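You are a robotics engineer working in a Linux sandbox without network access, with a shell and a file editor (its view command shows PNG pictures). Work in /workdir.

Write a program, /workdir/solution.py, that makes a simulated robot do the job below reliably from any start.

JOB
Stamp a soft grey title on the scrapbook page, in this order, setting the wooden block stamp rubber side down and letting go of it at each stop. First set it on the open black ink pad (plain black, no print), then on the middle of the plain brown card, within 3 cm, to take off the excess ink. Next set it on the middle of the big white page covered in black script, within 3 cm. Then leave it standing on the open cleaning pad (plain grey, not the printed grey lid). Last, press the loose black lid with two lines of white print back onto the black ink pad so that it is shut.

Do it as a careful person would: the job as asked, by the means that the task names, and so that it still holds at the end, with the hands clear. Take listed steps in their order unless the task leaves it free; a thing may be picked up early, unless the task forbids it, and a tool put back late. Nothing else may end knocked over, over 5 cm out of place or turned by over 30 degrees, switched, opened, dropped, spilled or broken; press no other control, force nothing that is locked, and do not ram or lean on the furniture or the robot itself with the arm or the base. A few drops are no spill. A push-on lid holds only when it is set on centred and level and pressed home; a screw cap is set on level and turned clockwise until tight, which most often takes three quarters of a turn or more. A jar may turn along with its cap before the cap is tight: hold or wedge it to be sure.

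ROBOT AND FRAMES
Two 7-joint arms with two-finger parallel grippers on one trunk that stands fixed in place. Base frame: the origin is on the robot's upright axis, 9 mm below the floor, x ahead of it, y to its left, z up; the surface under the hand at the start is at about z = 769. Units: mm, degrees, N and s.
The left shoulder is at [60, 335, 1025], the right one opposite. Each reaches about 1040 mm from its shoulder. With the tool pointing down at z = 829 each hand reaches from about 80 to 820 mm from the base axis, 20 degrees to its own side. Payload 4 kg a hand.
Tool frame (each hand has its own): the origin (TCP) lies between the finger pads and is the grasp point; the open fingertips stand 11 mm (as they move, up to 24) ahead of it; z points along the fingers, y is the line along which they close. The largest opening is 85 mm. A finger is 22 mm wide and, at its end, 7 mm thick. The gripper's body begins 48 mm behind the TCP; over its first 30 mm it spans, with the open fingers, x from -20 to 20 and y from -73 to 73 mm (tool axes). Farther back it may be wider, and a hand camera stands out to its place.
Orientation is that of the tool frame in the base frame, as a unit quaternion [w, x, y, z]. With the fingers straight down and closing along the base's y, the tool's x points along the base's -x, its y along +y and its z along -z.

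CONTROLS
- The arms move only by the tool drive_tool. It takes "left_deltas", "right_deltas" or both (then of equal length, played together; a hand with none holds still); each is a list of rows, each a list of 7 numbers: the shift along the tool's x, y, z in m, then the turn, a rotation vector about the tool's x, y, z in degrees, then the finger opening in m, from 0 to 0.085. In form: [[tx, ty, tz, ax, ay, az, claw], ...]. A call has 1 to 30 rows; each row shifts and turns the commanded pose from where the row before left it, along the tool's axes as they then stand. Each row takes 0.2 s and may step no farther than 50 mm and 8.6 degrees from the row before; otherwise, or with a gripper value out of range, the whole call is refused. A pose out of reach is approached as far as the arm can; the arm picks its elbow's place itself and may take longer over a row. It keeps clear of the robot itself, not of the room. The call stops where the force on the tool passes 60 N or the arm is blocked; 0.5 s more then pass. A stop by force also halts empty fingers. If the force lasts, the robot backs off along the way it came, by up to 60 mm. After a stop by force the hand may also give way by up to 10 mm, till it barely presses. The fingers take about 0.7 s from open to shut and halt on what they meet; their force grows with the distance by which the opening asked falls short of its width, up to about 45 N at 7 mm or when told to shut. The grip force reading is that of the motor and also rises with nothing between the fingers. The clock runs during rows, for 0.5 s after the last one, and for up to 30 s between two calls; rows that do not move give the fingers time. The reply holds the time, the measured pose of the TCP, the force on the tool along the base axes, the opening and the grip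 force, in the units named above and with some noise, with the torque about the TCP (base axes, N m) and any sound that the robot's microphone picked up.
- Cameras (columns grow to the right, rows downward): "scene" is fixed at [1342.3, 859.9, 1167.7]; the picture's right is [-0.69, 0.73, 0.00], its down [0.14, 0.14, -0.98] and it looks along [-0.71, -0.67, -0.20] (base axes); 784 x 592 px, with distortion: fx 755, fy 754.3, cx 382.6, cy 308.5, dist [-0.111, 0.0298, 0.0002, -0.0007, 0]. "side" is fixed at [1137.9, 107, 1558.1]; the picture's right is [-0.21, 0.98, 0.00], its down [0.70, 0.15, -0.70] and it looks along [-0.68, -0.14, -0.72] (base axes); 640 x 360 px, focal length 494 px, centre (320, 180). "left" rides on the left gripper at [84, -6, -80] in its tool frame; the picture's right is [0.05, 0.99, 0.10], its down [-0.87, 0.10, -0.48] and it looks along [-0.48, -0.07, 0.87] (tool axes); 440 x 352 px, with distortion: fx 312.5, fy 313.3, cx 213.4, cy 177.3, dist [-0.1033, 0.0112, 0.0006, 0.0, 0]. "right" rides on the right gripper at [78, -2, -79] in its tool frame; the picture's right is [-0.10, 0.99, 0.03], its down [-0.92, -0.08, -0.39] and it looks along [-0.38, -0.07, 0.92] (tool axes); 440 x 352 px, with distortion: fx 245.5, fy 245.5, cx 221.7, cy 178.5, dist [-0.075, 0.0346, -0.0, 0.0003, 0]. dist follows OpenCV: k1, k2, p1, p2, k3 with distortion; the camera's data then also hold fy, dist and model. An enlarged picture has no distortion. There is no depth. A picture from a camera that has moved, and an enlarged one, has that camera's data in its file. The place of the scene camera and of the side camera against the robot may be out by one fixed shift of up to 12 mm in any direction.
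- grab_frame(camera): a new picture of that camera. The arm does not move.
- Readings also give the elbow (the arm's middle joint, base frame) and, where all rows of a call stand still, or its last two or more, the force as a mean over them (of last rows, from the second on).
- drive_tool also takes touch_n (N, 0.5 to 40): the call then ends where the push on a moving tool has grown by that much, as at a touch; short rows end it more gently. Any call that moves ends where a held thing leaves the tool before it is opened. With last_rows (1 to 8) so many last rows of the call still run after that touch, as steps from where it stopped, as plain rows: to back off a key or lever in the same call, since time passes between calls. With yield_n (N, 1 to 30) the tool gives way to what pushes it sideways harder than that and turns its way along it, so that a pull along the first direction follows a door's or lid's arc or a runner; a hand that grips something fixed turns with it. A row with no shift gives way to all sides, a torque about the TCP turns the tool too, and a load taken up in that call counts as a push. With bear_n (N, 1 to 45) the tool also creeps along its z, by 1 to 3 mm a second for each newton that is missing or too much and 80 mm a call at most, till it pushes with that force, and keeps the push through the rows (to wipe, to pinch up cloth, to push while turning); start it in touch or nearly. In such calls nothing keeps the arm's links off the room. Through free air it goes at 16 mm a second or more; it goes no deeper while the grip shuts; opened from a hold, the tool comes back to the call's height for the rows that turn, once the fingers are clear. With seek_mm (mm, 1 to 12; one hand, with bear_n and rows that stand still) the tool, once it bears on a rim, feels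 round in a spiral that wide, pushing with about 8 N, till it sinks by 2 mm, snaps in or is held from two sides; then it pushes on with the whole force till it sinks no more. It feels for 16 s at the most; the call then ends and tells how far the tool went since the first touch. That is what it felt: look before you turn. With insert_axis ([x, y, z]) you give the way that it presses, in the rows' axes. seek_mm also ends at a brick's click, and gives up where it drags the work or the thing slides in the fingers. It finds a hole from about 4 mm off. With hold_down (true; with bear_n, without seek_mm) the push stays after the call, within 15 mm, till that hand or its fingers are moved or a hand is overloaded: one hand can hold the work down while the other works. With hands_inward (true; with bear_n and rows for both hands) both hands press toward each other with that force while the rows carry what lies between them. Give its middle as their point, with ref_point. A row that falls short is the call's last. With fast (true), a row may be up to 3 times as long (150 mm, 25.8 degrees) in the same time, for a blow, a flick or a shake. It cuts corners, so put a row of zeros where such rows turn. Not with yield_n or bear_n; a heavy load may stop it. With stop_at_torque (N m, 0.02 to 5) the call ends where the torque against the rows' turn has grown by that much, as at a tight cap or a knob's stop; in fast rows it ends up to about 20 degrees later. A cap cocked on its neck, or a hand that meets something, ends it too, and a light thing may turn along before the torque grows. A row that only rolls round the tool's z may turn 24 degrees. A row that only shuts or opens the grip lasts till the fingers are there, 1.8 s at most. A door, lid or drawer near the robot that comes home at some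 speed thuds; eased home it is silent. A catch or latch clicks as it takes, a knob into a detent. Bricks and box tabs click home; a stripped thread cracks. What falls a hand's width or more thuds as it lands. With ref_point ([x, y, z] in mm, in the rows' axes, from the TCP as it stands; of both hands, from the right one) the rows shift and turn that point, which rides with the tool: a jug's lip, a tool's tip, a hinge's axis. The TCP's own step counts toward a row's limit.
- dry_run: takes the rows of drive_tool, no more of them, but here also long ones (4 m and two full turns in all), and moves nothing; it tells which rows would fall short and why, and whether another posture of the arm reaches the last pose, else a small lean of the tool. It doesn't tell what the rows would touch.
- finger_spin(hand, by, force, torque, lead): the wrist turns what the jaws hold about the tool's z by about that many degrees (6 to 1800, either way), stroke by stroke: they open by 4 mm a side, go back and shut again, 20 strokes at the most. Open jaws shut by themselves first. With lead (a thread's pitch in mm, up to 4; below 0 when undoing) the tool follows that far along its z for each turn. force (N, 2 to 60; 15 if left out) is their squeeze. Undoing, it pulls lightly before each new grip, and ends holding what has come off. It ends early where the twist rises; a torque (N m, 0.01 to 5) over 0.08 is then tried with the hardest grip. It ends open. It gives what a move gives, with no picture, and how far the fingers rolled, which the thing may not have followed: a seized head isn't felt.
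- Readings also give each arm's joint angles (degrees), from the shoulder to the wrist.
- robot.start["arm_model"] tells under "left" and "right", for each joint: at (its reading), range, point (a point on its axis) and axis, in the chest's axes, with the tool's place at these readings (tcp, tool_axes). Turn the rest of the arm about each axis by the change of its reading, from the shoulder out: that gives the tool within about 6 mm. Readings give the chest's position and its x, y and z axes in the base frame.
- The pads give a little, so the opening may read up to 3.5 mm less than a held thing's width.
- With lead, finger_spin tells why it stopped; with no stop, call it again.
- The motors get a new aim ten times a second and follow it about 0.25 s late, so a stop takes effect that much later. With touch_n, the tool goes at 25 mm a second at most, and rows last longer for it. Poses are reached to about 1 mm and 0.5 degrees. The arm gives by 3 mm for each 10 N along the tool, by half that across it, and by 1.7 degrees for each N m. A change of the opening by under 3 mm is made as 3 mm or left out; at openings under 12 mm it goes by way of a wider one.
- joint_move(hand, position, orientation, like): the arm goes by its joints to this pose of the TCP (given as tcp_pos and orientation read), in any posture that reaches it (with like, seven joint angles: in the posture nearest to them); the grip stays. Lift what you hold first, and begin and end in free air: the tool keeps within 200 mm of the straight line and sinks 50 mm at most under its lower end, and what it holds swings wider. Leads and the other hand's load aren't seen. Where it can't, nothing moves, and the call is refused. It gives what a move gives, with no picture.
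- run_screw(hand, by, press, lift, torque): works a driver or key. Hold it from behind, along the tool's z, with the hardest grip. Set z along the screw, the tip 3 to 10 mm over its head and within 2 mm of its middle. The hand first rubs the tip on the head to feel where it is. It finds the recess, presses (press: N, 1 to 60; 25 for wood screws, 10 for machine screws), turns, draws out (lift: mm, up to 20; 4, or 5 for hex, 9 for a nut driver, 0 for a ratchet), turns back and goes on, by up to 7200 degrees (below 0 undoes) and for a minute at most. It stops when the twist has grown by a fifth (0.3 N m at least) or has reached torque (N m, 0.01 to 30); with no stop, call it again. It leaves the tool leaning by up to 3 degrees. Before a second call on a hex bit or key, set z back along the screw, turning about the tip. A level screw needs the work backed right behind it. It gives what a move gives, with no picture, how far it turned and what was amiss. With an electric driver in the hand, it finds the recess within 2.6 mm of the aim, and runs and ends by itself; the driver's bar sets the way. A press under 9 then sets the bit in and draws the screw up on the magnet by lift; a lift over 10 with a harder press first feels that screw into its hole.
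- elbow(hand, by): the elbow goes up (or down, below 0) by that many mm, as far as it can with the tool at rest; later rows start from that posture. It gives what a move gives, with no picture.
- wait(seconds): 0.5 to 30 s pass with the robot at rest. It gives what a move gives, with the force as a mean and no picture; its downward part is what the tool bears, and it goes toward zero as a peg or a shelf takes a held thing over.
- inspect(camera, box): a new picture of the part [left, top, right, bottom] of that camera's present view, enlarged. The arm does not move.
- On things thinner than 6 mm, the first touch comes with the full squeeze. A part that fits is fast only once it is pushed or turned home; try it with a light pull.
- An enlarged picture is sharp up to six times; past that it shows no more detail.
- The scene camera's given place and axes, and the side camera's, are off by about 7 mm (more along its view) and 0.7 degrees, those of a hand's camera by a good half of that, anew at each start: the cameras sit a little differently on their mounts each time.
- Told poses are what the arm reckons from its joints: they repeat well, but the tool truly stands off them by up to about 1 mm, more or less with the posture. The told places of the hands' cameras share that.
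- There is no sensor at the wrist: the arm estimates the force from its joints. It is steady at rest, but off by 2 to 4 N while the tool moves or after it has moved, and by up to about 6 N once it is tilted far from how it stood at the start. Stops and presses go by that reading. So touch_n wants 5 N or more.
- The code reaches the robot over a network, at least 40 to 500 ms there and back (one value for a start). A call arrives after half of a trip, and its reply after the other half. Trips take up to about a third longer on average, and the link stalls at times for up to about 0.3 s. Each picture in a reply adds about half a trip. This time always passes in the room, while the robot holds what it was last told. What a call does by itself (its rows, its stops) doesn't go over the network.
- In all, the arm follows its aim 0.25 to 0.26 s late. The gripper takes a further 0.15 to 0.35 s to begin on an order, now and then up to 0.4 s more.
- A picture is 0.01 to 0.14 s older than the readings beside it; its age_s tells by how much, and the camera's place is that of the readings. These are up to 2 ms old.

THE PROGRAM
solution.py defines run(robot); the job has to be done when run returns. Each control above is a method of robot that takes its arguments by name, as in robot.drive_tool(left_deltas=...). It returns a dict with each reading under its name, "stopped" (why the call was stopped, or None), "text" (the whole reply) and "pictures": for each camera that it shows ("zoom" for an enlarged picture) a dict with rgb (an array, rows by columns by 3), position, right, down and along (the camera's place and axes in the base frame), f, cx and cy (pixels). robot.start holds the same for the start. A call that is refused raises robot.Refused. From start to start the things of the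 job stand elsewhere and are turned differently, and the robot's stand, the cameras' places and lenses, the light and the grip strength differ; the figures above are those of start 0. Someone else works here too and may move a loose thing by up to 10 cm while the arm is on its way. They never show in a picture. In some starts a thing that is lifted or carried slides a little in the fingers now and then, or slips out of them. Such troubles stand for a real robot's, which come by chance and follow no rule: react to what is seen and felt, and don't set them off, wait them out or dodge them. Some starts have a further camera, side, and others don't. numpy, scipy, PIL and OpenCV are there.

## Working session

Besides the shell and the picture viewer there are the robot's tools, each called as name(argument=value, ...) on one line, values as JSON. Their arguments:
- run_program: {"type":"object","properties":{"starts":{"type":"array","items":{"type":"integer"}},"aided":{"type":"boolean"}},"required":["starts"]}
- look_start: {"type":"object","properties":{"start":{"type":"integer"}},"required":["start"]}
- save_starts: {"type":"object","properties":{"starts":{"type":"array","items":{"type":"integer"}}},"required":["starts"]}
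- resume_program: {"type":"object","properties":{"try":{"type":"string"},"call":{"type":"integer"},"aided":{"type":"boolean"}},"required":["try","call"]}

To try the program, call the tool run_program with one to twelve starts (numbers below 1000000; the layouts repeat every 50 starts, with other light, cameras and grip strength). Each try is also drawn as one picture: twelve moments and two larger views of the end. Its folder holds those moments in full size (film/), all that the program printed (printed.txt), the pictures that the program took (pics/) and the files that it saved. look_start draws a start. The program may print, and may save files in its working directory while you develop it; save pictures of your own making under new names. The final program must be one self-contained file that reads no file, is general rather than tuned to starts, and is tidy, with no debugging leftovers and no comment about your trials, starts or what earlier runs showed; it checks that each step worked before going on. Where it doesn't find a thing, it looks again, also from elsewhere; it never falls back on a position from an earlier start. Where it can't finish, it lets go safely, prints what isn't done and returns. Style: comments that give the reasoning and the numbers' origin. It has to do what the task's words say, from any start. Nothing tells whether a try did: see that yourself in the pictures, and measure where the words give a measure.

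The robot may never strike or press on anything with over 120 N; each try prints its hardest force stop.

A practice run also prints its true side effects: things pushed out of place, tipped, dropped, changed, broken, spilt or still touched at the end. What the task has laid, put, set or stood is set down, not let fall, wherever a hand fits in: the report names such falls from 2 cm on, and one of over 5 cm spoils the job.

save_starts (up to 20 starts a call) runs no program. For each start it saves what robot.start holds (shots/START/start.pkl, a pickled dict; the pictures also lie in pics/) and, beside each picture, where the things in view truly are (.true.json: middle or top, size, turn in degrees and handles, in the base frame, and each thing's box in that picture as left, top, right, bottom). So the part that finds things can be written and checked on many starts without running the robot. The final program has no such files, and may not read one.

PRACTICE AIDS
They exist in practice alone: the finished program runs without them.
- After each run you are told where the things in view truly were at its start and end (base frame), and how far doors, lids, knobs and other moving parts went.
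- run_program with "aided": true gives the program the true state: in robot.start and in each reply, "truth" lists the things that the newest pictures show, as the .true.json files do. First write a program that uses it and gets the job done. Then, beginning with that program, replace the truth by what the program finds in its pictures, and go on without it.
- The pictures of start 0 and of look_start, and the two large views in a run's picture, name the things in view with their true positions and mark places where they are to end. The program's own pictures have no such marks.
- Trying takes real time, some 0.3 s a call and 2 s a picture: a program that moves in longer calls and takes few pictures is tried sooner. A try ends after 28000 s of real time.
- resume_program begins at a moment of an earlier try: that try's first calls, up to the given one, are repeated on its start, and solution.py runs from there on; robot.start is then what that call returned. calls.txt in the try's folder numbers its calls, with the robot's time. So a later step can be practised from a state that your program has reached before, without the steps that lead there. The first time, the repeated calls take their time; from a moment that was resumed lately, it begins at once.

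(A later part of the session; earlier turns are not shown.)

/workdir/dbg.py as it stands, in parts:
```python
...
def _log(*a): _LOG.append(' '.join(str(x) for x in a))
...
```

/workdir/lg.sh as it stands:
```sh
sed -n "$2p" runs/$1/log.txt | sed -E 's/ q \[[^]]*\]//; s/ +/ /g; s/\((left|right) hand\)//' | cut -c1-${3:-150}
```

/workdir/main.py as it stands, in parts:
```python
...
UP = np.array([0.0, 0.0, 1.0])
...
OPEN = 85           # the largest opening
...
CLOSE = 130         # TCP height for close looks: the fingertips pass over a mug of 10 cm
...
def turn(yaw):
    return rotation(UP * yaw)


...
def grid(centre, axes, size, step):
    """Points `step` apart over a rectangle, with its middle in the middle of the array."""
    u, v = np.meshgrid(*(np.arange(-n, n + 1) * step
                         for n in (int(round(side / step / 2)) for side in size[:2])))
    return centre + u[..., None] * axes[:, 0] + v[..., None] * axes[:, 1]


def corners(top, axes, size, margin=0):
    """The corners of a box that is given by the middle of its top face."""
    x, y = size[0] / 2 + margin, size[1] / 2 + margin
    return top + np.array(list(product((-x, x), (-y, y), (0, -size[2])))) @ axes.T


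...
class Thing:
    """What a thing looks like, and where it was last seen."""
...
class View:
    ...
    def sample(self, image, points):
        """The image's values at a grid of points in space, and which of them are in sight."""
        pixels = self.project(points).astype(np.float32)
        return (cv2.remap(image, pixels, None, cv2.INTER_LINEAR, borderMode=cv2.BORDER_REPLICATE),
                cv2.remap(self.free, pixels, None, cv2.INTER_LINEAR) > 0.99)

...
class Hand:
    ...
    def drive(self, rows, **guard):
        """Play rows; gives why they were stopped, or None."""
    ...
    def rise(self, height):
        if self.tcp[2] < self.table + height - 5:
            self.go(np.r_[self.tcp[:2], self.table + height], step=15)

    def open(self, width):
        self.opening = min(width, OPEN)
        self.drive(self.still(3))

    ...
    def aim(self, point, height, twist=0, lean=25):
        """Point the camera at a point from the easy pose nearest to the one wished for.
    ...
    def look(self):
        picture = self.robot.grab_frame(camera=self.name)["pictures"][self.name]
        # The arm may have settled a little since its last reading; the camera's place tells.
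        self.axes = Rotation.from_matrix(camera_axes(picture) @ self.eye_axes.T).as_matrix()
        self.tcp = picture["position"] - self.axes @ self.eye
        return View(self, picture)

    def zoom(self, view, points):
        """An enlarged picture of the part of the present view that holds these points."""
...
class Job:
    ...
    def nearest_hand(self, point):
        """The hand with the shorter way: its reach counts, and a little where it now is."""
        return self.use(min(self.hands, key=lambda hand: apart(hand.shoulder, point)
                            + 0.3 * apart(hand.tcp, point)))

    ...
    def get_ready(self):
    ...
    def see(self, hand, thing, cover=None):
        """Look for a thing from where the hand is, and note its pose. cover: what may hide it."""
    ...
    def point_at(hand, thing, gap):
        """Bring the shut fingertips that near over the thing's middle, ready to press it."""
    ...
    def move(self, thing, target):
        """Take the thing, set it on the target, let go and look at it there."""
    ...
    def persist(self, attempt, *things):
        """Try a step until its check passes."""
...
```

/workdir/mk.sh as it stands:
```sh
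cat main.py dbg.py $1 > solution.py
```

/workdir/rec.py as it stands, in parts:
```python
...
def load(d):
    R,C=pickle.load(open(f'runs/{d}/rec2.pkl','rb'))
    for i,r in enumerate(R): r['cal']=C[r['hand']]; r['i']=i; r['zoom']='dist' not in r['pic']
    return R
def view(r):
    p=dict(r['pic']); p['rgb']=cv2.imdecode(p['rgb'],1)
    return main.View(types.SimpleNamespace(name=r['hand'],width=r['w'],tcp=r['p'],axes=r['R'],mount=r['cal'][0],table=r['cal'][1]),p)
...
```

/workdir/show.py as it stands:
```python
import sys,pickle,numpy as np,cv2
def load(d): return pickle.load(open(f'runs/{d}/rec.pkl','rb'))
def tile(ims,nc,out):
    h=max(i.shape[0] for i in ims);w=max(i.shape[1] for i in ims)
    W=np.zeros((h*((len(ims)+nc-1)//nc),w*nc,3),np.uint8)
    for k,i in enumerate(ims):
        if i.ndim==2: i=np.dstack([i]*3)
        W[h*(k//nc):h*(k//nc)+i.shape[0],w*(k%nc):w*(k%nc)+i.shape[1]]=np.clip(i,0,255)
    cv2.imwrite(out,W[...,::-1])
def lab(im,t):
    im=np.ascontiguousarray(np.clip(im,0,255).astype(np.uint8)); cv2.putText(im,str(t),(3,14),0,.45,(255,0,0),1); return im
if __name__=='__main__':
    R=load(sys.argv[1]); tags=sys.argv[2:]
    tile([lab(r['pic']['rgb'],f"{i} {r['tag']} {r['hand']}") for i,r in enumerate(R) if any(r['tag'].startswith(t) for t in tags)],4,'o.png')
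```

run_program(starts=[17,0,1,2,19,21], aided=true)

```text
start 17: the program ran to its end; ended at 523 s after 268 calls; force stops 0; side effects: none; picture: runs/026_start17/film.png
truly, at the start (base frame, mm): road trip stamp middle [440.0, -38.0, 772.0], turned -153.0 degrees; black ink pad middle [563.0, 14.0, 765.0], turned 64.0 degrees; kraft card middle [464.0, -462.0, 759.0], its own corners [[411.0, -427.0, 759.0], [416.0, -503.0, 759.0], [517.0, -496.0, 759.0], [512.0, -420.0, 759.0]], 100% lying open; script scrapbook page middle [531.0, -242.0, 759.0], its own corners [[376.0, -92.0, 759.0], [381.0, -397.0, 759.0], [686.0, -392.0, 759.0], [681.0, -88.0, 759.0]], 100% lying open; stamp cleaning pad middle [909.0, -98.0, 765.0], turned -172.0 degrees; embossing crank middle [570.0, 353.0, 882.0], turned to 0.0 degrees (shut 0.0, open 1440.0); glue stick cap middle [422.0, 327.0, 839.0], turned -136.0 degrees; glue stick middle [422.0, 327.0, 800.0], turned -136.0 degrees; pink dotted paper middle [561.0, 178.0, 760.0], its own corners [[476.0, 245.0, 760.0], [494.0, 94.0, 760.0], [645.0, 111.0, 760.0], [628.0, 263.0, 760.0]], 100% lying open; green sprig paper middle [567.0, 187.0, 760.0], its own corners [[488.0, 261.0, 760.0], [493.0, 108.0, 760.0], [645.0, 112.0, 760.0], [641.0, 265.0, 760.0]], 100% lying open; yellow check paper middle [573.0, 195.0, 759.0], its own corners [[501.0, 275.0, 759.0], [492.0, 123.0, 759.0], [644.0, 114.0, 759.0], [653.0, 266.0, 759.0]], 100% lying open; mint card middle [398.0, 158.0, 759.0], its own corners [[345.0, 193.0, 759.0], [350.0, 117.0, 759.0], [451.0, 123.0, 759.0], [446.0, 199.0, 759.0]], 100% lying open; ink dauber middle [346.0, 322.0, 787.0], turned -89.0 degrees; paper burnisher middle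 [393.0, 54.0, 762.0], turned 33.0 degrees; embossing folder's lid middle [462.0, 456.0, 797.0], turned to -0.0 degrees (shut 0.0, open 110.0); blank gift tag middle [671.0, 326.0, 759.0], its own corners [[700.0, 348.0, 759.0], [631.0, 348.0, 759.0], [631.0, 303.0, 759.0], [700.0, 303.0, 759.0]], 100% lying open
truly, at the end (base frame, mm): road trip stamp middle [908.0, -99.0, 784.0], turned -162.0 degrees; black ink pad middle [564.0, 12.0, 765.0], turned 64.0 degrees; kraft card middle [464.0, -461.0, 759.0], its own corners [[411.0, -427.0, 759.0], [416.0, -503.0, 759.0], [517.0, -496.0, 759.0], [512.0, -420.0, 759.0]], 100% lying open; script scrapbook page middle [531.0, -242.0, 759.0], its own corners [[376.0, -92.0, 759.0], [381.0, -397.0, 759.0], [686.0, -392.0, 759.0], [681.0, -88.0, 759.0]], 100% lying open; stamp cleaning pad middle [909.0, -98.0, 765.0], turned -172.0 degrees; embossing crank middle [570.0, 353.0, 882.0], turned to 0.0 degrees (shut 0.0, open 1440.0); embossing folder's lid middle [462.0, 456.0, 797.0], turned to -0.0 degrees (shut 0.0, open 110.0); embossing folder middle [465.0, 457.0, 792.0], slid to 0.0 (shut 0.0, open 200.0); embossing machine middle [568.0, 459.0, 816.0], turned -89.0 degrees; coffee mug middle [621.0, -543.0, 806.0], turned -93.0 degrees; cream paper strip middle [505.0, -606.0, 772.0], its own corners [[429.0, -595.0, 772.0], [428.0, -612.0, 772.0], [581.0, -617.0, 772.0], [581.0, -600.0, 772.0]], 100% lying open; yellow honeycomb tag middle [449.0, -611.0, 773.0], its own corners [[446.0, -594.0, 772.0], [439.0, -627.0, 774.0], [456.0, -629.0, 774.0], [456.0, -594.0, 772.0]], 100% lying open; gear lever photo middle [507.0, -656.0, 776.0], its own corners [[430.0, -605.0, 779.0], [430.0, -707.0, 774.0], [583.0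, -707.0, 774.0], [583.0, -606.0, 779.0]], 100% lying open; floral die cut middle [422.0, -620.0, 774.0], its own corners [[416.0, -598.0, 774.0], [410.0, -639.0, 773.0], [429.0, -642.0, 774.0], [435.0, -600.0, 774.0]], 100% lying open; orange paper strip middle [445.0, -638.0, 774.0], its own corners [[398.0, -630.0, 775.0], [398.0, -641.0, 774.0], [492.0, -647.0, 773.0], [493.0, -636.0, 774.0]], 100% lying open; truck photo middle [504.0, -659.0, 776.0], its own corners [[428.0, -608.0, 778.0], [427.0, -709.0, 774.0], [579.0, -711.0, 774.0], [581.0, -610.0, 778.0]], 100% lying open
truly, parts that move: embossing crank turns from 0 (shut) to 1440 (open) degrees: 0 at the start, 0 to 0 on the way, 0 at the end; embossing folder's lid turns from 0 (shut) to 110 (open) degrees: -0 at the start, -0 to -0 on the way, -0 at the end; embossing folder slides from 0 (shut) to 200 (open) mm: 0 at the start, 0 to 0 on the way, 0 at the end; paper pad's cover turns from 0 (shut) to 180 (open) degrees: -0 at the start, -0 to -0 on the way, -0 at the end; punch lever turns from 0 (shut) to 12 (open) degrees: -0 at the start, -0 to -0 on the way, -0 at the end; album cover turns from 0 (shut) to 180 (open) degrees: -0 at the start, -0 to -0 on the way, -0 at the end

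start 0: the program ran to its end; ended at 413 s after 265 calls; force stops 0; side effects: none; picture: runs/026_start0/film.png
truly, at the start (base frame, mm): road trip stamp middle [480.0, 4.0, 782.0], turned -81.0 degrees; black ink pad middle [564.0, 43.0, 775.0], turned 32.0 degrees; kraft card middle [577.0, -426.0, 769.0], its own corners [[521.0, -396.0, 769.0], [533.0, -471.0, 769.0], [633.0, -455.0, 769.0], [621.0, -380.0, 769.0]], 100% lying open; script scrapbook page middle [622.0, -201.0, 769.0], its own corners [[453.0, -67.0, 769.0], [488.0, -370.0, 769.0], [791.0, -334.0, 769.0], [755.0, -32.0, 769.0]], 100% lying open; stamp cleaning pad middle [694.0, -259.0, 775.0], turned -164.0 degrees; paper burnisher middle [461.0, 99.0, 772.0], turned 24.0 degrees; mint card middle [449.0, 184.0, 769.0], its own corners [[392.0, 213.0, 769.0], [405.0, 138.0, 769.0], [505.0, 155.0, 769.0], [493.0, 230.0, 769.0]], 100% lying open; pink dotted paper middle [609.0, 221.0, 770.0], its own corners [[518.0, 279.0, 770.0], [550.0, 130.0, 770.0], [699.0, 163.0, 770.0], [667.0, 312.0, 770.0]], 100% lying open; green sprig paper middle [614.0, 229.0, 770.0], its own corners [[528.0, 295.0, 770.0], [548.0, 144.0, 769.0], [699.0, 164.0, 770.0], [680.0, 315.0, 770.0]], 100% lying open; glue stick cap middle [428.0, 368.0, 849.0], turned -101.0 degrees; yellow check paper middle [619.0, 238.0, 769.0], its own corners [[540.0, 311.0, 769.0], [546.0, 159.0, 769.0], [698.0, 165.0, 769.0], [692.0, 317.0, 769.0]], 100% lying open; embossing crank middle [596.0, 409.0, 892.0], turned to 0.0 degrees (shut 0.0, open 1440.0); glue stick middle [428.0, 368.0, 809.0], turned -101.0 degrees; ink dauber middle [381.0, 342.0, 797.0], turned -84.0 degrees; black ink pad lid middle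 [755.0, 57.0, 773.0], turned -84.0 degrees; long white offcut middle [410.0, -541.0, 767.0], its own corners [[392.0, -464.0, 767.0], [419.0, -620.0, 767.0], [428.0, -618.0, 767.0], [401.0, -462.0, 767.0]], 100% lying open
truly, at the end (base frame, mm): road trip stamp middle [695.0, -258.0, 794.0], turned -164.0 degrees; black ink pad middle [567.0, 42.0, 775.0], turned 32.0 degrees; kraft card middle [577.0, -425.0, 769.0], its own corners [[520.0, -396.0, 769.0], [533.0, -471.0, 769.0], [633.0, -455.0, 769.0], [621.0, -379.0, 769.0]], 100% lying open; script scrapbook page middle [622.0, -201.0, 769.0], its own corners [[453.0, -67.0, 769.0], [488.0, -370.0, 769.0], [791.0, -334.0, 769.0], [755.0, -32.0, 769.0]], 100% lying open; stamp cleaning pad middle [694.0, -259.0, 775.0], turned -164.0 degrees; embossing crank middle [596.0, 409.0, 892.0], turned to 0.0 degrees (shut 0.0, open 1440.0); embossing folder's lid middle [479.0, 502.0, 807.0], turned to -0.0 degrees (shut 0.0, open 110.0); embossing folder middle [482.0, 503.0, 802.0], slid to 0.0 (shut 0.0, open 200.0); embossing machine middle [584.0, 514.0, 826.0], turned -84.0 degrees; glue stick cap middle [428.0, 368.0, 849.0], turned -101.0 degrees; narrow paper strip middle [542.0, -586.0, 782.0], its own corners [[493.0, -578.0, 782.0], [492.0, -586.0, 781.0], [592.0, -594.0, 782.0], [592.0, -586.0, 782.0]], 100% lying open; sage flowered scrap middle [507.0, -602.0, 781.0], its own corners [[489.0, -586.0, 781.0], [489.0, -618.0, 781.0], [525.0, -618.0, 782.0], [525.0, -586.0, 782.0]], 100% lying open; floral die cut middle [553.0, -588.0, 784.0], its own corners [[544.0, -567.0, 784.0], [543.0, -609.0, 783.0], [562.0, -609.0, 783.0], [563.0, -568.0, 784.0]], 100% lying open; yellow honeycomb tag middle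 [579.0, -577.0, 783.0], its own corners [[575.0, -560.0, 782.0], [570.0, -594.0, 784.0], [587.0, -594.0, 784.0], [584.0, -560.0, 782.0]], 100% lying open; orange paper strip middle [577.0, -604.0, 784.0], its own corners [[529.0, -601.0, 784.0], [530.0, -612.0, 784.0], [624.0, -608.0, 783.0], [624.0, -597.0, 783.0]], 100% lying open; kraft paper strip middle [524.0, -640.0, 784.0], its own corners [[517.0, -602.0, 784.0], [519.0, -677.0, 784.0], [531.0, -677.0, 783.0], [529.0, -602.0, 784.0]], 100% lying open
truly, parts that move: embossing crank turns from 0 (shut) to 1440 (open) degrees: 0 at the start, 0 to 0 on the way, 0 at the end; embossing folder's lid turns from 0 (shut) to 110 (open) degrees: -0 at the start, -0 to -0 on the way, -0 at the end; embossing folder slides from 0 (shut) to 200 (open) mm: 0 at the start, 0 to 0 on the way, 0 at the end; paper pad's cover turns from 0 (shut) to 180 (open) degrees: -0 at the start, -0 to -0 on the way, -0 at the end; punch lever turns from 0 (shut) to 12 (open) degrees: -0 at the start, -0 to -0 on the way, -0 at the end; album cover turns from 0 (shut) to 180 (open) degrees: -0 at the start, -0 to -0 on the way, -0 at the end

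start 1: the program ran to its end; ended at 412 s after 265 calls; force stops 0; side effects: none; picture: runs/026_start1/film.png
truly, at the start (base frame, mm): road trip stamp middle [585.0, 20.0, 779.0], turned -163.0 degrees; black ink pad middle [729.0, -30.0, 772.0], turned 59.0 degrees; kraft card middle [599.0, -466.0, 766.0], its own corners [[547.0, -430.0, 766.0], [550.0, -506.0, 766.0], [651.0, -502.0, 766.0], [648.0, -426.0, 766.0]], 100% lying open; script scrapbook page middle [670.0, -248.0, 766.0], its own corners [[518.0, -95.0, 766.0], [517.0, -400.0, 766.0], [822.0, -401.0, 766.0], [823.0, -96.0, 766.0]], 100% lying open; stamp cleaning pad middle [808.0, -281.0, 772.0], turned 123.0 degrees; mint card middle [543.0, 155.0, 766.0], its own corners [[491.0, 190.0, 766.0], [494.0, 114.0, 766.0], [596.0, 119.0, 766.0], [592.0, 195.0, 766.0]], 100% lying open; paper burnisher middle [565.0, 69.0, 769.0], turned 2.0 degrees; glue stick cap middle [641.0, 309.0, 845.0], turned -114.0 degrees; ink dauber middle [495.0, 320.0, 794.0], turned -90.0 degrees; glue stick middle [641.0, 309.0, 806.0], turned -114.0 degrees; pink dotted paper middle [707.0, 172.0, 767.0], its own corners [[623.0, 241.0, 767.0], [638.0, 89.0, 767.0], [790.0, 104.0, 767.0], [775.0, 256.0, 767.0]], 100% lying open; green sprig paper middle [713.0, 180.0, 766.0], its own corners [[636.0, 256.0, 766.0], [637.0, 103.0, 766.0], [790.0, 105.0, 766.0], [788.0, 257.0, 766.0]], 100% lying open; yellow check paper middle [719.0, 188.0, 766.0], its own corners [[649.0, 270.0, 766.0], [637.0, 118.0, 766.0], [789.0, 106.0, 766.0], [801.0, 258.0, 766.0]], 100% lying open; embossing crank middle [723.0, 345.0, 889.0], turned to 0.0 degrees (shut 0.0, open 1440.0); embossing folder's lid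 middle [611.0, 443.0, 804.0], turned to -0.0 degrees (shut 0.0, open 110.0); embossing folder middle [614.0, 444.0, 799.0], slid to 0.0 (shut 0.0, open 200.0)
truly, at the end (base frame, mm): road trip stamp middle [809.0, -281.0, 791.0], turned 144.0 degrees; black ink pad middle [733.0, -28.0, 772.0], turned 59.0 degrees; kraft card middle [599.0, -466.0, 766.0], its own corners [[547.0, -431.0, 766.0], [550.0, -507.0, 766.0], [652.0, -502.0, 766.0], [648.0, -426.0, 766.0]], 100% lying open; script scrapbook page middle [670.0, -248.0, 766.0], its own corners [[518.0, -95.0, 766.0], [517.0, -400.0, 766.0], [822.0, -401.0, 766.0], [823.0, -96.0, 766.0]], 100% lying open; stamp cleaning pad middle [808.0, -281.0, 772.0], turned 123.0 degrees; narrow paper strip middle [544.0, -620.0, 778.0], its own corners [[496.0, -607.0, 777.0], [494.0, -616.0, 777.0], [593.0, -634.0, 779.0], [594.0, -625.0, 779.0]], 100% lying open; embossing folder's lid middle [611.0, 443.0, 804.0], turned to -0.0 degrees (shut 0.0, open 110.0); floral die cut middle [555.0, -623.0, 780.0], its own corners [[548.0, -601.0, 780.0], [542.0, -643.0, 780.0], [561.0, -645.0, 780.0], [567.0, -604.0, 780.0]], 100% lying open; sage flowered scrap middle [508.0, -632.0, 777.0], its own corners [[492.0, -615.0, 777.0], [489.0, -647.0, 777.0], [525.0, -650.0, 778.0], [528.0, -618.0, 778.0]], 100% lying open; embossing folder middle [614.0, 444.0, 799.0], slid to 0.0 (shut 0.0, open 200.0); yellow honeycomb tag middle [582.0, -615.0, 779.0], its own corners [[579.0, -598.0, 779.0], [572.0, -631.0, 780.0], [589.0, -633.0, 780.0], [588.0, -599.0, 779.0]], 100% lying open; long white offcut middle [419.0, -561.0, 764.0], its own corners [[411.0, -482.0, 764.0], [419.0, -640.0, 764.0], [428.0, -639.0, 764.0],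 [420.0, -482.0, 764.0]], 100% lying open; orange paper strip middle [577.0, -643.0, 780.0], its own corners [[530.0, -634.0, 781.0], [530.0, -645.0, 781.0], [624.0, -651.0, 780.0], [625.0, -641.0, 780.0]], 100% lying open; kraft paper strip middle [521.0, -672.0, 780.0], its own corners [[518.0, -634.0, 780.0], [512.0, -709.0, 779.0], [524.0, -710.0, 779.0], [530.0, -635.0, 780.0]], 100% lying open; white square card middle [562.0, -662.0, 779.0], its own corners [[528.0, -620.0, 779.0], [520.0, -696.0, 778.0], [595.0, -704.0, 779.0], [603.0, -628.0, 779.0]], 100% lying open; white paper tab middle [509.0, -679.0, 779.0], its own corners [[494.0, -673.0, 778.0], [494.0, -685.0, 778.0], [524.0, -686.0, 779.0], [524.0, -674.0, 779.0]], 100% lying open
truly, parts that move: embossing crank turns from 0 (shut) to 1440 (open) degrees: 0 at the start, 0 to 0 on the way, 0 at the end; embossing folder's lid turns from 0 (shut) to 110 (open) degrees: -0 at the start, -0 to -0 on the way, -0 at the end; embossing folder slides from 0 (shut) to 200 (open) mm: 0 at the start, 0 to 0 on the way, 0 at the end; album cover turns from 0 (shut) to 180 (open) degrees: -0 at the start, -0 to -0 on the way, -0 at the end; paper pad's cover turns from 0 (shut) to 180 (open) degrees: -0 at the start, -0 to -0 on the way, -0 at the end

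start 2: the program ran to its end; ended at 612 s after 393 calls; force stops 0; side effects: none; picture: runs/026_start2/film.png
truly, at the start (base frame, mm): road trip stamp middle [674.0, 66.0, 781.0], turned -145.0 degrees; black ink pad middle [626.0, -8.0, 774.0], turned -12.0 degrees; kraft card middle [537.0, -450.0, 768.0], its own corners [[485.0, -413.0, 768.0], [487.0, -489.0, 768.0], [588.0, -487.0, 768.0], [587.0, -411.0, 768.0]], 100% lying open; script scrapbook page middle [614.0, -234.0, 768.0], its own corners [[467.0, -77.0, 768.0], [457.0, -382.0, 768.0], [762.0, -392.0, 768.0], [771.0, -87.0, 768.0]], 100% lying open; stamp cleaning pad middle [769.0, -97.0, 774.0], turned -29.0 degrees; mint card middle [500.0, 172.0, 768.0], its own corners [[448.0, 209.0, 768.0], [450.0, 133.0, 768.0], [551.0, 134.0, 768.0], [550.0, 211.0, 768.0]], 100% lying open; paper burnisher middle [489.0, 76.0, 771.0], turned 26.0 degrees; ink dauber middle [456.0, 338.0, 796.0], turned -92.0 degrees; glue stick cap middle [604.0, 347.0, 847.0], turned -113.0 degrees; embossing crank middle [645.0, 367.0, 891.0], turned to 0.0 degrees (shut 0.0, open 1440.0); glue stick middle [604.0, 347.0, 808.0], turned -113.0 degrees; pink dotted paper middle [663.0, 185.0, 769.0], its own corners [[582.0, 255.0, 769.0], [593.0, 103.0, 769.0], [745.0, 114.0, 769.0], [734.0, 266.0, 769.0]], 100% lying open; green sprig paper middle [670.0, 192.0, 768.0], its own corners [[595.0, 270.0, 768.0], [592.0, 118.0, 768.0], [744.0, 115.0, 768.0], [747.0, 267.0, 768.0]], 100% lying open; yellow check paper middle [676.0, 200.0, 768.0], its own corners [[608.0, 284.0, 768.0], [592.0, 132.0, 768.0], [744.0, 116.0, 768.0], [760.0, 268.0, 768.0]], 100% lying open; embossing folder's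 lid middle [563.0, 493.0, 806.0], turned to -0.0 degrees (shut 0.0, open 110.0); long white offcut middle [354.0, -540.0, 766.0], its own corners [[348.0, -461.0, 766.0], [352.0, -619.0, 766.0], [361.0, -618.0, 766.0], [357.0, -461.0, 766.0]], 100% lying open
truly, at the end (base frame, mm): road trip stamp middle [767.0, -98.0, 793.0], turned 162.0 degrees; black ink pad middle [628.0, -6.0, 774.0], turned -11.0 degrees; kraft card middle [537.0, -450.0, 768.0], its own corners [[485.0, -413.0, 768.0], [487.0, -489.0, 768.0], [588.0, -487.0, 768.0], [587.0, -411.0, 768.0]], 100% lying open; script scrapbook page middle [614.0, -234.0, 768.0], its own corners [[467.0, -77.0, 768.0], [457.0, -382.0, 768.0], [762.0, -392.0, 768.0], [771.0, -87.0, 768.0]], 100% lying open; stamp cleaning pad middle [769.0, -96.0, 774.0], turned -29.0 degrees; embossing crank middle [645.0, 367.0, 891.0], turned to 0.0 degrees (shut 0.0, open 1440.0); yellow honeycomb tag middle [515.0, -599.0, 782.0], its own corners [[513.0, -581.0, 781.0], [504.0, -614.0, 782.0], [521.0, -617.0, 782.0], [522.0, -582.0, 781.0]], 100% lying open; floral die cut middle [488.0, -606.0, 782.0], its own corners [[482.0, -584.0, 782.0], [475.0, -625.0, 782.0], [494.0, -628.0, 782.0], [501.0, -587.0, 783.0]], 100% lying open; narrow paper strip middle [477.0, -603.0, 781.0], its own corners [[430.0, -588.0, 780.0], [428.0, -596.0, 780.0], [525.0, -618.0, 781.0], [527.0, -609.0, 781.0]], 100% lying open; orange paper strip middle [510.0, -626.0, 783.0], its own corners [[463.0, -616.0, 783.0], [462.0, -627.0, 783.0], [557.0, -636.0, 782.0], [558.0, -625.0, 782.0]], 100% lying open; cream paper strip middle [570.0, -596.0, 781.0], its own corners [[495.0, -582.0, 781.0], [494.0, -599.0, 781.0], [646.0, -611.0,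 781.0], [647.0, -594.0, 781.0]], 100% lying open; sage flowered scrap middle [441.0, -614.0, 780.0], its own corners [[425.0, -596.0, 779.0], [421.0, -628.0, 779.0], [457.0, -632.0, 780.0], [461.0, -600.0, 780.0]], 100% lying open; white square card middle [493.0, -645.0, 781.0], its own corners [[461.0, -602.0, 781.0], [451.0, -677.0, 781.0], [526.0, -688.0, 781.0], [536.0, -612.0, 782.0]], 100% lying open; glue stick cap middle [604.0, 347.0, 847.0], turned -113.0 degrees; gear lever photo middle [570.0, -646.0, 785.0], its own corners [[496.0, -592.0, 788.0], [492.0, -694.0, 783.0], [644.0, -701.0, 783.0], [649.0, -599.0, 788.0]], 100% lying open; kraft paper strip middle [453.0, -654.0, 782.0], its own corners [[451.0, -616.0, 783.0], [443.0, -690.0, 782.0], [455.0, -691.0, 782.0], [463.0, -617.0, 783.0]], 100% lying open
truly, parts that move: embossing crank turns from 0 (shut) to 1440 (open) degrees: 0 at the start, 0 to 0 on the way, 0 at the end; embossing folder's lid turns from 0 (shut) to 110 (open) degrees: -0 at the start, -0 to -0 on the way, -0 at the end; embossing folder slides from 0 (shut) to 200 (open) mm: 0 at the start, 0 to 0 on the way, 0 at the end; paper pad's cover turns from 0 (shut) to 180 (open) degrees: -0 at the start, -0 to -0 on the way, -0 at the end; album cover turns from 0 (shut) to 180 (open) degrees: -0 at the start, -0 to -0 on the way, -0 at the end
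The title doesn't show. Stamping it again.

start 19: the program ran to its end; ended at 506 s after 311 calls; force stops 0; side effects: none; picture: runs/026_start19/film.png
truly, at the start (base frame, mm): road trip stamp middle [654.0, -31.0, 781.0], turned 128.0 degrees; black ink pad middle [683.0, 61.0, 774.0], turned 95.0 degrees; kraft card middle [619.0, -429.0, 768.0], its own corners [[565.0, -396.0, 768.0], [571.0, -472.0, 768.0], [672.0, -463.0, 768.0], [666.0, -387.0, 768.0]], 100% lying open; script scrapbook page middle [682.0, -209.0, 768.0], its own corners [[524.0, -62.0, 768.0], [535.0, -367.0, 768.0], [839.0, -356.0, 768.0], [828.0, -51.0, 768.0]], 100% lying open; stamp cleaning pad middle [842.0, -167.0, 774.0], turned 82.0 degrees; ink dauber middle [485.0, 352.0, 796.0], turned -88.0 degrees; glue stick cap middle [602.0, 393.0, 848.0], turned -51.0 degrees; mint card middle [540.0, 188.0, 768.0], its own corners [[486.0, 222.0, 768.0], [493.0, 146.0, 768.0], [594.0, 155.0, 768.0], [588.0, 231.0, 768.0]], 100% lying open; glue stick middle [602.0, 393.0, 808.0], turned -51.0 degrees; paper burnisher middle [517.0, 75.0, 771.0], turned 42.0 degrees; embossing crank middle [724.0, 403.0, 891.0], turned to 0.0 degrees (shut 0.0, open 1440.0); pink dotted paper middle [703.0, 212.0, 769.0], its own corners [[617.0, 278.0, 769.0], [637.0, 127.0, 769.0], [788.0, 147.0, 769.0], [768.0, 298.0, 769.0]], 100% lying open; green sprig paper middle [708.0, 220.0, 769.0], its own corners [[629.0, 293.0, 769.0], [636.0, 141.0, 768.0], [788.0, 148.0, 769.0], [781.0, 300.0, 769.0]], 100% lying open; yellow check paper middle [714.0, 229.0, 768.0], its own corners [[641.0, 308.0, 768.0], [635.0, 156.0, 768.0], [787.0, 149.0, 768.0], [793.0, 302.0, 768.0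]], 100% lying open; embossing folder's lid middle [615.0, 505.0, 806.0], turned to -0.0 degrees (shut 0.0, open 110.0); embossing folder middle [618.0, 506.0, 801.0], slid to 0.0 (shut 0.0, open 200.0)
truly, at the end (base frame, mm): road trip stamp middle [842.0, -167.0, 793.0], turned -128.0 degrees; black ink pad middle [686.0, 59.0, 774.0], turned 95.0 degrees; kraft card middle [619.0, -429.0, 768.0], its own corners [[565.0, -396.0, 768.0], [571.0, -471.0, 768.0], [672.0, -463.0, 768.0], [666.0, -387.0, 768.0]], 100% lying open; script scrapbook page middle [682.0, -209.0, 768.0], its own corners [[524.0, -62.0, 768.0], [535.0, -367.0, 768.0], [839.0, -356.0, 768.0], [828.0, -51.0, 768.0]], 100% lying open; stamp cleaning pad middle [842.0, -167.0, 774.0], turned 82.0 degrees; glue stick cap middle [602.0, 393.0, 848.0], turned -51.0 degrees; embossing folder's lid middle [615.0, 505.0, 806.0], turned to -0.0 degrees (shut 0.0, open 110.0); embossing folder middle [618.0, 506.0, 801.0], slid to 0.0 (shut 0.0, open 200.0); sage flowered scrap middle [534.0, -599.0, 778.0], its own corners [[517.0, -582.0, 778.0], [515.0, -614.0, 778.0], [551.0, -616.0, 779.0], [553.0, -584.0, 779.0]], 100% lying open; black paper pennant middle [536.0, -615.0, 780.0], its own corners [[539.0, -602.0, 780.0], [528.0, -618.0, 780.0], [542.0, -621.0, 780.0], [539.0, -602.0, 780.0]], 100% lying open; black paper pennant middle [557.0, -603.0, 781.0], its own corners [[562.0, -590.0, 781.0], [549.0, -605.0, 780.0], [563.0, -610.0, 781.0], [562.0, -590.0, 781.0]], 100% lying open; narrow paper strip middle [570.0, -586.0, 780.0], its own corners [[521.0, -574.0, 778.0], [520.0, -583.0, 778.0], [619.0, -597.0, 780.0], [620.0, -589.0, 780.0]], 100% lying open; floral die cut middle [580.0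, -589.0, 781.0], its own corners [[573.0, -567.0, 781.0], [569.0, -608.0, 781.0], [588.0, -610.0, 781.0], [592.0, -569.0, 781.0]], 100% lying open; long white offcut middle [443.0, -531.0, 766.0], its own corners [[431.0, -453.0, 766.0], [445.0, -610.0, 766.0], [454.0, -609.0, 766.0], [440.0, -452.0, 766.0]], 100% lying open; kraft paper strip middle [548.0, -638.0, 781.0], its own corners [[544.0, -600.0, 781.0], [541.0, -675.0, 781.0], [553.0, -676.0, 781.0], [556.0, -601.0, 781.0]], 100% lying open; white paper tab middle [537.0, -646.0, 780.0], its own corners [[522.0, -640.0, 780.0], [522.0, -652.0, 780.0], [552.0, -652.0, 780.0], [552.0, -640.0, 780.0]], 100% lying open
truly, parts that move: embossing crank turns from 0 (shut) to 1440 (open) degrees: 0 at the start, 0 to 0 on the way, 0 at the end; embossing folder's lid turns from 0 (shut) to 110 (open) degrees: -0 at the start, -0 to -0 on the way, -0 at the end; embossing folder slides from 0 (shut) to 200 (open) mm: 0 at the start, 0 to 0 on the way, 0 at the end; paper pad's cover turns from 0 (shut) to 180 (open) degrees: -0 at the start, -0 to -0 on the way, -0 at the end; album cover turns from 0 (shut) to 180 (open) degrees: -0 at the start, -0 to -0 on the way, -0 at the end
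Trouble with the black lid: it didn't sink over the rim. Looking again.

start 21: the program ran to its end; ended at 676 s after 438 calls; force stops 0; side effects: none; picture: runs/026_start21/film.png
truly, at the start (base frame, mm): road trip stamp middle [583.0, -42.0, 778.0], turned -97.0 degrees; black ink pad middle [654.0, -46.0, 771.0], turned 77.0 degrees; kraft card middle [559.0, -479.0, 766.0], its own corners [[509.0, -440.0, 766.0], [508.0, -517.0, 766.0], [610.0, -517.0, 766.0], [610.0, -441.0, 766.0]], 100% lying open; script scrapbook page middle [642.0, -265.0, 766.0], its own corners [[498.0, -105.0, 766.0], [481.0, -409.0, 766.0], [786.0, -425.0, 766.0], [802.0, -121.0, 766.0]], 100% lying open; stamp cleaning pad middle [758.0, -260.0, 772.0], turned 144.0 degrees; mint card middle [537.0, 144.0, 766.0], its own corners [[486.0, 182.0, 766.0], [486.0, 106.0, 766.0], [587.0, 105.0, 766.0], [588.0, 181.0, 766.0]], 100% lying open; paper burnisher middle [534.0, 22.0, 768.0], turned 19.0 degrees; ink dauber middle [497.0, 311.0, 793.0], turned -93.0 degrees; glue stick cap middle [635.0, 316.0, 845.0], turned -109.0 degrees; glue stick middle [635.0, 316.0, 806.0], turned -109.0 degrees; long white offcut middle [375.0, -564.0, 764.0], its own corners [[371.0, -485.0, 764.0], [370.0, -643.0, 764.0], [379.0, -643.0, 764.0], [380.0, -485.0, 764.0]], 100% lying open; pink dotted paper middle [700.0, 153.0, 766.0], its own corners [[621.0, 225.0, 766.0], [628.0, 73.0, 766.0], [780.0, 80.0, 766.0], [773.0, 232.0, 766.0]], 100% lying open; embossing crank middle [734.0, 334.0, 888.0], turned to 0.0 degrees (shut 0.0, open 1440.0); green sprig paper middle [707.0, 160.0, 766.0], its own corners [[634.0, 240.0, 766.0], [628.0, 88.0, 766.0], [780.0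, 81.0, 766.0], [786.0, 233.0, 766.0]], 100% lying open; coffee mug middle [710.0, -571.0, 812.0], turned -97.0 degrees; yellow check paper middle [713.0, 168.0, 766.0], its own corners [[648.0, 253.0, 766.0], [628.0, 102.0, 766.0], [779.0, 83.0, 766.0], [799.0, 234.0, 766.0]], 100% lying open
truly, at the end (base frame, mm): road trip stamp middle [757.0, -260.0, 791.0], turned 152.0 degrees; black ink pad middle [656.0, -45.0, 771.0], turned 77.0 degrees; kraft card middle [558.0, -479.0, 766.0], its own corners [[505.0, -444.0, 766.0], [510.0, -520.0, 766.0], [611.0, -513.0, 766.0], [606.0, -437.0, 766.0]], 100% lying open; script scrapbook page middle [642.0, -265.0, 766.0], its own corners [[498.0, -105.0, 766.0], [481.0, -409.0, 766.0], [786.0, -425.0, 766.0], [802.0, -121.0, 766.0]], 100% lying open; stamp cleaning pad middle [758.0, -260.0, 772.0], turned 145.0 degrees; floral die cut middle [507.0, -634.0, 780.0], its own corners [[501.0, -611.0, 780.0], [493.0, -652.0, 780.0], [512.0, -656.0, 780.0], [520.0, -615.0, 780.0]], 100% lying open; narrow paper strip middle [497.0, -630.0, 779.0], its own corners [[449.0, -615.0, 778.0], [447.0, -623.0, 778.0], [544.0, -646.0, 779.0], [546.0, -638.0, 779.0]], 100% lying open; yellow honeycomb tag middle [534.0, -627.0, 780.0], its own corners [[533.0, -609.0, 779.0], [523.0, -642.0, 780.0], [540.0, -645.0, 780.0], [542.0, -611.0, 779.0]], 100% lying open; black paper pennant middle [483.0, -646.0, 780.0], its own corners [[487.0, -633.0, 780.0], [474.0, -648.0, 780.0], [488.0, -653.0, 780.0], [487.0, -633.0, 780.0]], 100% lying open; embossing folder's lid middle [623.0, 435.0, 803.0], turned to -0.0 degrees (shut 0.0, open 110.0); sage flowered scrap middle [460.0, -640.0, 778.0], its own corners [[444.0, -622.0,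 777.0], [440.0, -654.0, 777.0], [475.0, -659.0, 778.0], [480.0, -627.0, 778.0]], 100% lying open; orange paper strip middle [528.0, -654.0, 780.0], its own corners [[482.0, -643.0, 781.0], [480.0, -654.0, 781.0], [575.0, -666.0, 780.0], [576.0, -655.0, 780.0]], 100% lying open; embossing folder middle [626.0, 436.0, 798.0], slid to 0.0 (shut 0.0, open 200.0); cream paper strip middle [590.0, -626.0, 779.0], its own corners [[515.0, -610.0, 779.0], [513.0, -627.0, 779.0], [665.0, -642.0, 779.0], [666.0, -625.0, 779.0]], 100% lying open; white square card middle [512.0, -673.0, 779.0], its own corners [[480.0, -629.0, 779.0], [468.0, -704.0, 778.0], [543.0, -716.0, 779.0], [555.0, -641.0, 779.0]], 100% lying open; kraft paper strip middle [471.0, -680.0, 780.0], its own corners [[469.0, -642.0, 781.0], [460.0, -717.0, 780.0], [472.0, -718.0, 780.0], [481.0, -644.0, 781.0]], 100% lying open
truly, parts that move: embossing crank turns from 0 (shut) to 1440 (open) degrees: 0 at the start, 0 to 0 on the way, 0 at the end; embossing folder's lid turns from 0 (shut) to 110 (open) degrees: -0 at the start, -0 to -0 on the way, -0 at the end; embossing folder slides from 0 (shut) to 200 (open) mm: 0 at the start, 0 to 0 on the way, 0 at the end; paper pad's cover turns from 0 (shut) to 180 (open) degrees: -0 at the start, -0 to -0 on the way, -0 at the end; album cover turns from 0 (shut) to 180 (open) degrees: -0 at the start, -0 to -0 on the way, -0 at the end
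Trouble with the stamp: it slipped out of the fingers. Looking again.
The title doesn't show. Stamping it again.
Trouble with the stamp: it slipped out of the fingers. Looking again.
```

```bash
cd /workdir; cat > t14.py <<'E'
from rec import *
import glob
ims=[]
for d in sorted(glob.glob('runs/%s*'%sys.argv[1])):
    I=pickle.load(open(d+'/ink.pkl','rb')); R=load(d[5:]); S=[r for r in R if r['tag']=='shot' and r['zoom']]
    v=view(S[3]); top,ax=S[3]['known']['brown card']
    g=v.sample(v.grey,main.grid(top,ax,(60,60),1/3))[0]; g=np.median(g)-g
    f=lambda a,t:lab(np.dstack([np.clip(255-a[::-1]*250,0,255)]*3),t)
    row=[f(g,d[14:]+' card %.2f'%np.percentile(g,99.7))]+[f(a[45:226,45:226],'page') for a in I[1:]]
    ims+=row+[row[0]*0]*(3-len(row))
tile(ims,9,'o.png')
E
python3 t14.py 026; for s in 2 21; do grep -hE "last_rows|TRY_STAMP|PRINT [^D]|MOVED kraft" -A0 runs/026_start$s/log.txt | grep -v '^--' | sed -E 's/ q \[[^]]*\]//; s/F .*last_rows..//; s/; it went.*//' | cut -c1-110; done
```

```text
    112 192.2 d right 30 [632.3, -2.8, 846.4] 30 4   {'a touch in row 24
TRY_STAMP ink pad [0, 0, 19]
    145 245.0 d right 30 [543.3, -450.5, 833.4] -13 4   {'a touch in row 23
TRY_STAMP brown card [0, 0, 13]
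    175 291.3 d right 30 [626.3, -232.3, 834.3] 10 4   {'a touch in row 23
TRY_STAMP page [6, 0, 13]
TRY_STAMP cleaning pad [1, 0, 19]
PRINT The title doesn't show. Stamping it again.
    238 381.5 d right 30 [631.3, -4.9, 837.2] 30 4   {'a touch in row 29
TRY_STAMP ink pad [0, 0, 19]
    272 435.6 d right 30 [543.7, -451.1, 834.1] -14 4   {'a touch in row 25
TRY_STAMP brown card [1, 0, 13]
    302 484.0 d right 30 [626.2, -231.8, 834.1] 10 4   {'a touch in row 27
TRY_STAMP page [6, -1, 13]
TRY_STAMP cleaning pad [-2, -2, 19]
PRINT lid-pad [0. 0. 5.] 0 0
    110 187.7 d right 30 [660.5, -42.3, 843.4] 26 4   {'a touch in row 22
TRY_STAMP ink pad [-1, 0, 19]
    143 240.3 d right 30 [568.1, -480.4, 832.0] -16 4   {'a touch in row 23
TRY_STAMP brown card [1, 0, 13]
PRINT Trouble with the stamp: it slipped out of the fingers. Looking again.
    200 327.0 d right 30 [652.9, -263.9, 832.1] 7 4   {'a touch in row 23
TRY_STAMP page [2, 0, 13]
TRY_STAMP cleaning pad [0, 0, 19]
PRINT The title doesn't show. Stamping it again.
    261 414.8 d right 30 [661.8, -40.7, 844.1] 26 4   {'a touch in row 28
TRY_STAMP ink pad [1, 0, 19]
PRINT Trouble with the stamp: it slipped out of the fingers. Looking again.
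    315 498.7 d right 30 [567.2, -480.4, 831.5] -16 4   {'a touch in row 26
TRY_STAMP brown card [-1, 0, 13]
    345 546.2 d right 30 [652.5, -263.1, 831.8] 7 4   {'a touch in row 26
TRY_STAMP page [2, 1, 13]
TRY_STAMP cleaning pad [-1, 0, 19]
PRINT lid-pad [0. 0. 6.] 0 0
```

View /workdir/o.png

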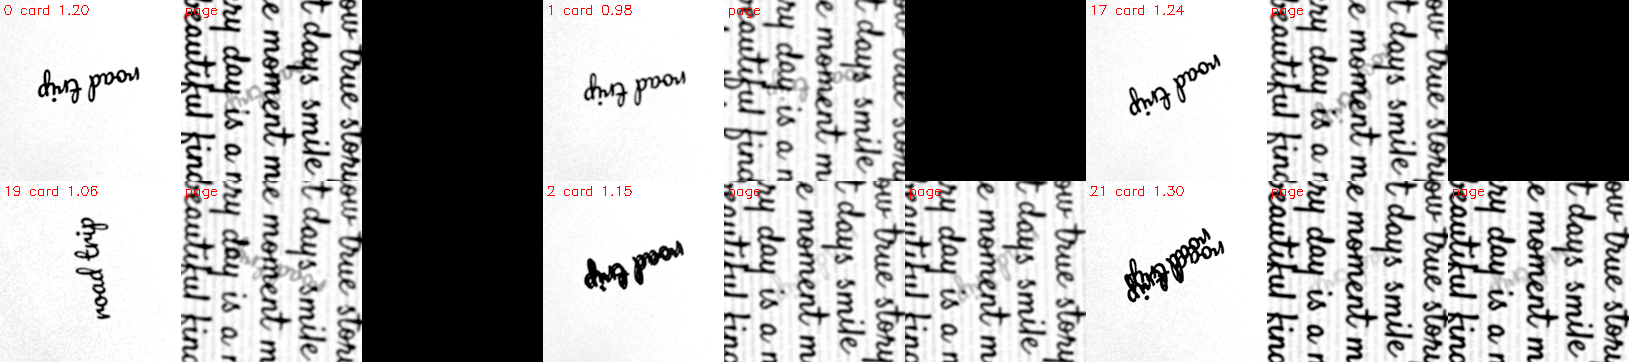

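```bash
cd /workdir && cat > x_ink.py <<'E'

def _press(s,hand,gap,steps,force):
    s.point_at(hand, s.stamp, gap)
    hand.drive([np.r_[hand.axes.T @ UP * step / 1000, 0, 0, 0, 0].tolist() for step in steps], touch_n=force, last_rows=2)
    hand.rise(CLOSE)
STYLES=[None,(4,[-0.35]*18+[-1.0]*10+[8.0]*2,6),(4,[-0.35]*28+[8.0]*2,6),(4,[-0.35]*28+[8.0]*2,4.5)]
def _run(s):
    s.get_ready()
    c=s.card; see=s.see
    s.see=lambda h,t,**k: True if t.name=='slot' else see(h,t,**k)
    srch=s.search
    s.search=lambda th,*a: None if th.name=='slot' else srch(th,*a)
    for j,style in enumerate(STYLES):
        s.persist(s.try_stamp,s.stamp,s.pad)
        for k in range(3):
            t=Thing('slot',(40,20,1e-3),top=c.top+c.axes@[-39+13*(k+4*(j%2)),-18+36*(j//2),0],axes=c.axes@turn(90))
            def att(st,t):
                h=s.move(st,t)
                if style: _press(s,h,*style)
            _log('SLOT',j,k); s.persist(att,s.stamp,t)
    s.persist(s.move,s.stamp,s.pad)
    h=s.nearest_hand(c.top); h.opening=OPEN; h.aim(c.top,CLOSE); _TAG[0]='shot'; h.zoom(h.look(),corners(c.top,c.axes,c.size))
Job.run=_run
E
sh mk.sh x_ink.py; for s in 2 21; do n=$(grep -n "Done: setting the stamp on the brown" runs/026_start$s/log.txt | head -1| cut -d: -f1); sh lg.sh 026_start$s $((n-21)),$((n+14)) 130 | grep -vE "REFINE|SEARCH|SPOT|OUTL|PLAN"; done
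```

```text
SEAT_IN_HAND #57 [ 2.17 -0.22 7.86] d [ 0.04 -0.01 -0.1 ] [-0.03 0.03 -0.01] ERR [-1.2 0.19 -0.5 ] yaw -0.0 tilt 0.2/0
 134 224.8 d right 3 [532.2, -451.8, 806.0] 21 16 F [-0.2, -0.5, -1.4] w 23.9 
 MOVED road trip stamp [537.0, -450.0, 794.0] -159.0 -> [537.0, -450.0, 786.0] -159.0 1
 135 226.0 d right 3 [532.2, -451.8, 803.4] 21 16 F [-0.1, 0.0, -1.2] w 23.9 ['touch_n'] 
 MOVED road trip stamp [537.0, -450.0, 786.0] -159.0 -> [537.0, -450.0, 784.0] -159.0 1
 136 227.6 d right 3 [532.2, -451.8, 803.5] 21 16 F [-0.1, 0.0, -1.0] w 39.9 
 MOVED road trip stamp [537.0, -450.0, 784.0] -159.0 -> [537.0, -450.0, 781.0] -159.0 0
 137 230.0 d right 9 [532.0, -451.4, 898.6] 21 16 F [-2.2, 0.1, -0.2] w 39.9 
 138 231.9 d right 4 [502.2, -454.9, 897.7] 21 16 F [-0.1, 1.6, 0.7] w 85.1 
SEE stamp True #59 [ 536.24 -448.7 794.1 ] ((21.1), (26.0), (0.0)) ERR [-0.76 1.3 0.1 ] yaw 0.1 tilt 0.0/0
SEE brown card True #61 [ 536.11 -449.32 768.1 ] ((1.0), (0.0), (0.0)) ERR [-0.89 0.68 0.1 ] yaw 0.0 tilt 0.0/None
 143 236.6 d right 11 [543.7, -450.5, 898.1] -13 4 F [-1.0, 0.3, -1.2] w 0.0 
 144 238.8 d right 8 [543.2, -450.0, 823.0] -13 4 F [-1.5, -0.6, -0.8] w 0.0 
 145 245.0 d right 30 [543.3, -450.5, 833.4] -13 4 F [0.3, -0.2, -1.4] w 0.0 ['touch_n', 'last_rows'] {'a touch in row 23; it went
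 146 246.9 d right 7 [543.6, -450.2, 898.9] -13 4 F [0.4, 0.1, -1.8] w 0.0 
TRY_STAMP brown card [0, 0, 13]
PRINT Done: setting the stamp on the brown card.
 147 249.8 d right 11 [496.9, -455.5, 897.6] 21 19 F [-0.2, -0.6, -0.2] w 0.0 
 148 251.0 d right 3 [497.7, -454.2, 898.3] 21 19 F [-0.4, -0.9, -0.9] w 85.1 
SEE stamp True #63 [ 536.38 -448.68 794.1 ] ((21.1), (26.0), (0.0)) ERR [-0.62 1.32 0.1 ] yaw 0.1 tilt 0.0/0
 151 253.8 d right 4 [532.1, -450.4, 889.8] 21 19 F [0.0, 0.3, 0.4] w 39.9 
 152 255.5 d right 6 [531.6, -450.3, 834.9] 21 19 F [-1.1, -0.2, 0.5] w 39.9 
 153 258.6 d right 12 [531.1, -451.3, 799.9] 21 19 F [-1.0, 0.0, -1.4] w 39.9 ['touch_n'] 
 154 260.2 d right 3 [531.0, -451.3, 800.0] 21 19 F [-1.0, 0.0, -1.3] w 31.9 
 155 262.8 d right 8 [530.6, -451.1, 803.4] 21 19 F [-1.0, -0.7, -1.6] w 23.9 ['touch_n'] 
 MOVED road trip stamp [537.0, -450.0, 781.0] -159.0 -> [537.0, -449.0, 784.0] -159.0 0
 156 263.8 d right 2 [530.6, -451.2, 803.4] 21 19 F [-0.9, -0.8, -1.6] w 23.9 
SEAT_IN_HAND #56 [ 3.08 -0.61 6.97] d [-0.04 -0.1 0.05] [-0.15 -0.2 -0.06] ERR [ 0.24 1.01 -0.3 ] yaw 2.6 tilt 0.2/0
 132 220.6 d right 3 [555.6, -480.7, 802.2] 17 20 F [-1.5, -0.4, 0.9] w 24.0 
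 MOVED road trip stamp [559.0, -480.0, 791.0] -163.0 -> [560.0, -479.0, 783.0] -163.0 0
 133 221.8 d right 3 [555.5, -480.7, 799.8] 17 20 F [-1.5, -1.0, 0.8] w 24.0 ['touch_n'] 
 MOVED road trip stamp [560.0, -479.0, 783.0] -163.0 -> [560.0, -479.0, 781.0] -163.0 0
 134 223.4 d right 3 [555.5, -480.7, 799.8] 17 20 F [-1.5, -0.9, 1.0] w 39.7 
 MOVED road trip stamp [560.0, -479.0, 781.0] -163.0 -> [560.0, -479.0, 779.0] -162.0 0
 135 225.8 d right 9 [555.2, -481.4, 895.6] 17 20 F [-0.3, 0.2, -0.5] w 39.7 
 136 227.7 d right 4 [519.0, -485.5, 895.7] 17 20 F [-0.6, -1.1, -1.1] w 85.1 
SEE stamp True #58 [ 560.75 -478.32 791.53] ((19.8), (26.0), (0.0)) ERR [ 0.75 0.68 -0.47] yaw 1.8 tilt 0.0/0
SEE brown card True #60 [ 559.76 -478.86 765.53] ((-0.4), (0.0), (0.0)) ERR [ 0.76 0.14 -0.47] yaw 0.0 tilt 0.0/None
 141 232.0 d right 11 [568.0, -481.0, 895.5] -16 4 F [-2.1, -1.5, 0.8] w 0.0 
 142 234.2 d right 8 [567.5, -479.9, 820.6] -16 4 F [0.3, -0.2, 0.7] w 0.0 
 143 240.3 d right 30 [568.1, -480.4, 832.0] -16 4 F [-0.4, -0.7, 1.2] w 0.0 ['touch_n', 'last_rows'] {'a touch in row 23; it went
 144 242.3 d right 7 [568.3, -480.2, 895.6] -16 4 F [0.2, -0.5, -0.6] w 0.0 
TRY_STAMP brown card [1, 0, 13]
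PRINT Done: setting the stamp on the brown card.
 145 245.3 d right 12 [520.2, -486.6, 894.9] 20 19 F [-0.8, -0.1, -0.4] w 0.0 
 146 247.5 d right 3 [520.7, -486.4, 895.9] 20 19 F [-1.0, -0.1, -0.5] w 85.1 
SEE stamp True #62 [ 560.81 -478.61 791.53] ((19.8), (26.0), (0.0)) ERR [ 0.81 0.39 -0.47] yaw 1.8 tilt 0.0/1
 149 249.9 d right 4 [556.1, -479.9, 887.2] 20 19 F [-1.0, -1.2, 0.4] w 40.3 
 150 251.7 d right 6 [555.5, -480.6, 831.4] 20 19 F [-0.4, -1.4, -0.6] w 40.3 
 151 254.7 d right 12 [556.5, -480.8, 797.5] 20 19 F [-0.8, -0.1, 0.3] w 40.3 ['touch_n'] 
 152 256.1 d right 3 [556.5, -480.8, 797.3] 20 19 F [-1.0, -0.1, 0.3] w 32.3 
 153 258.9 d right 8 [556.4, -480.8, 801.1] 20 19 F [0.0, -0.9, -0.7] w 24.0 ['touch_n'] 
 MOVED road trip stamp [560.0, -479.0, 779.0] -162.0 -> [560.0, -480.0, 783.0] -160.0 1
 154 259.9 d right 2 [556.3, -480.7, 801.0] 20 19 F [-0.1, -0.8, -0.7] w 24.0 
```

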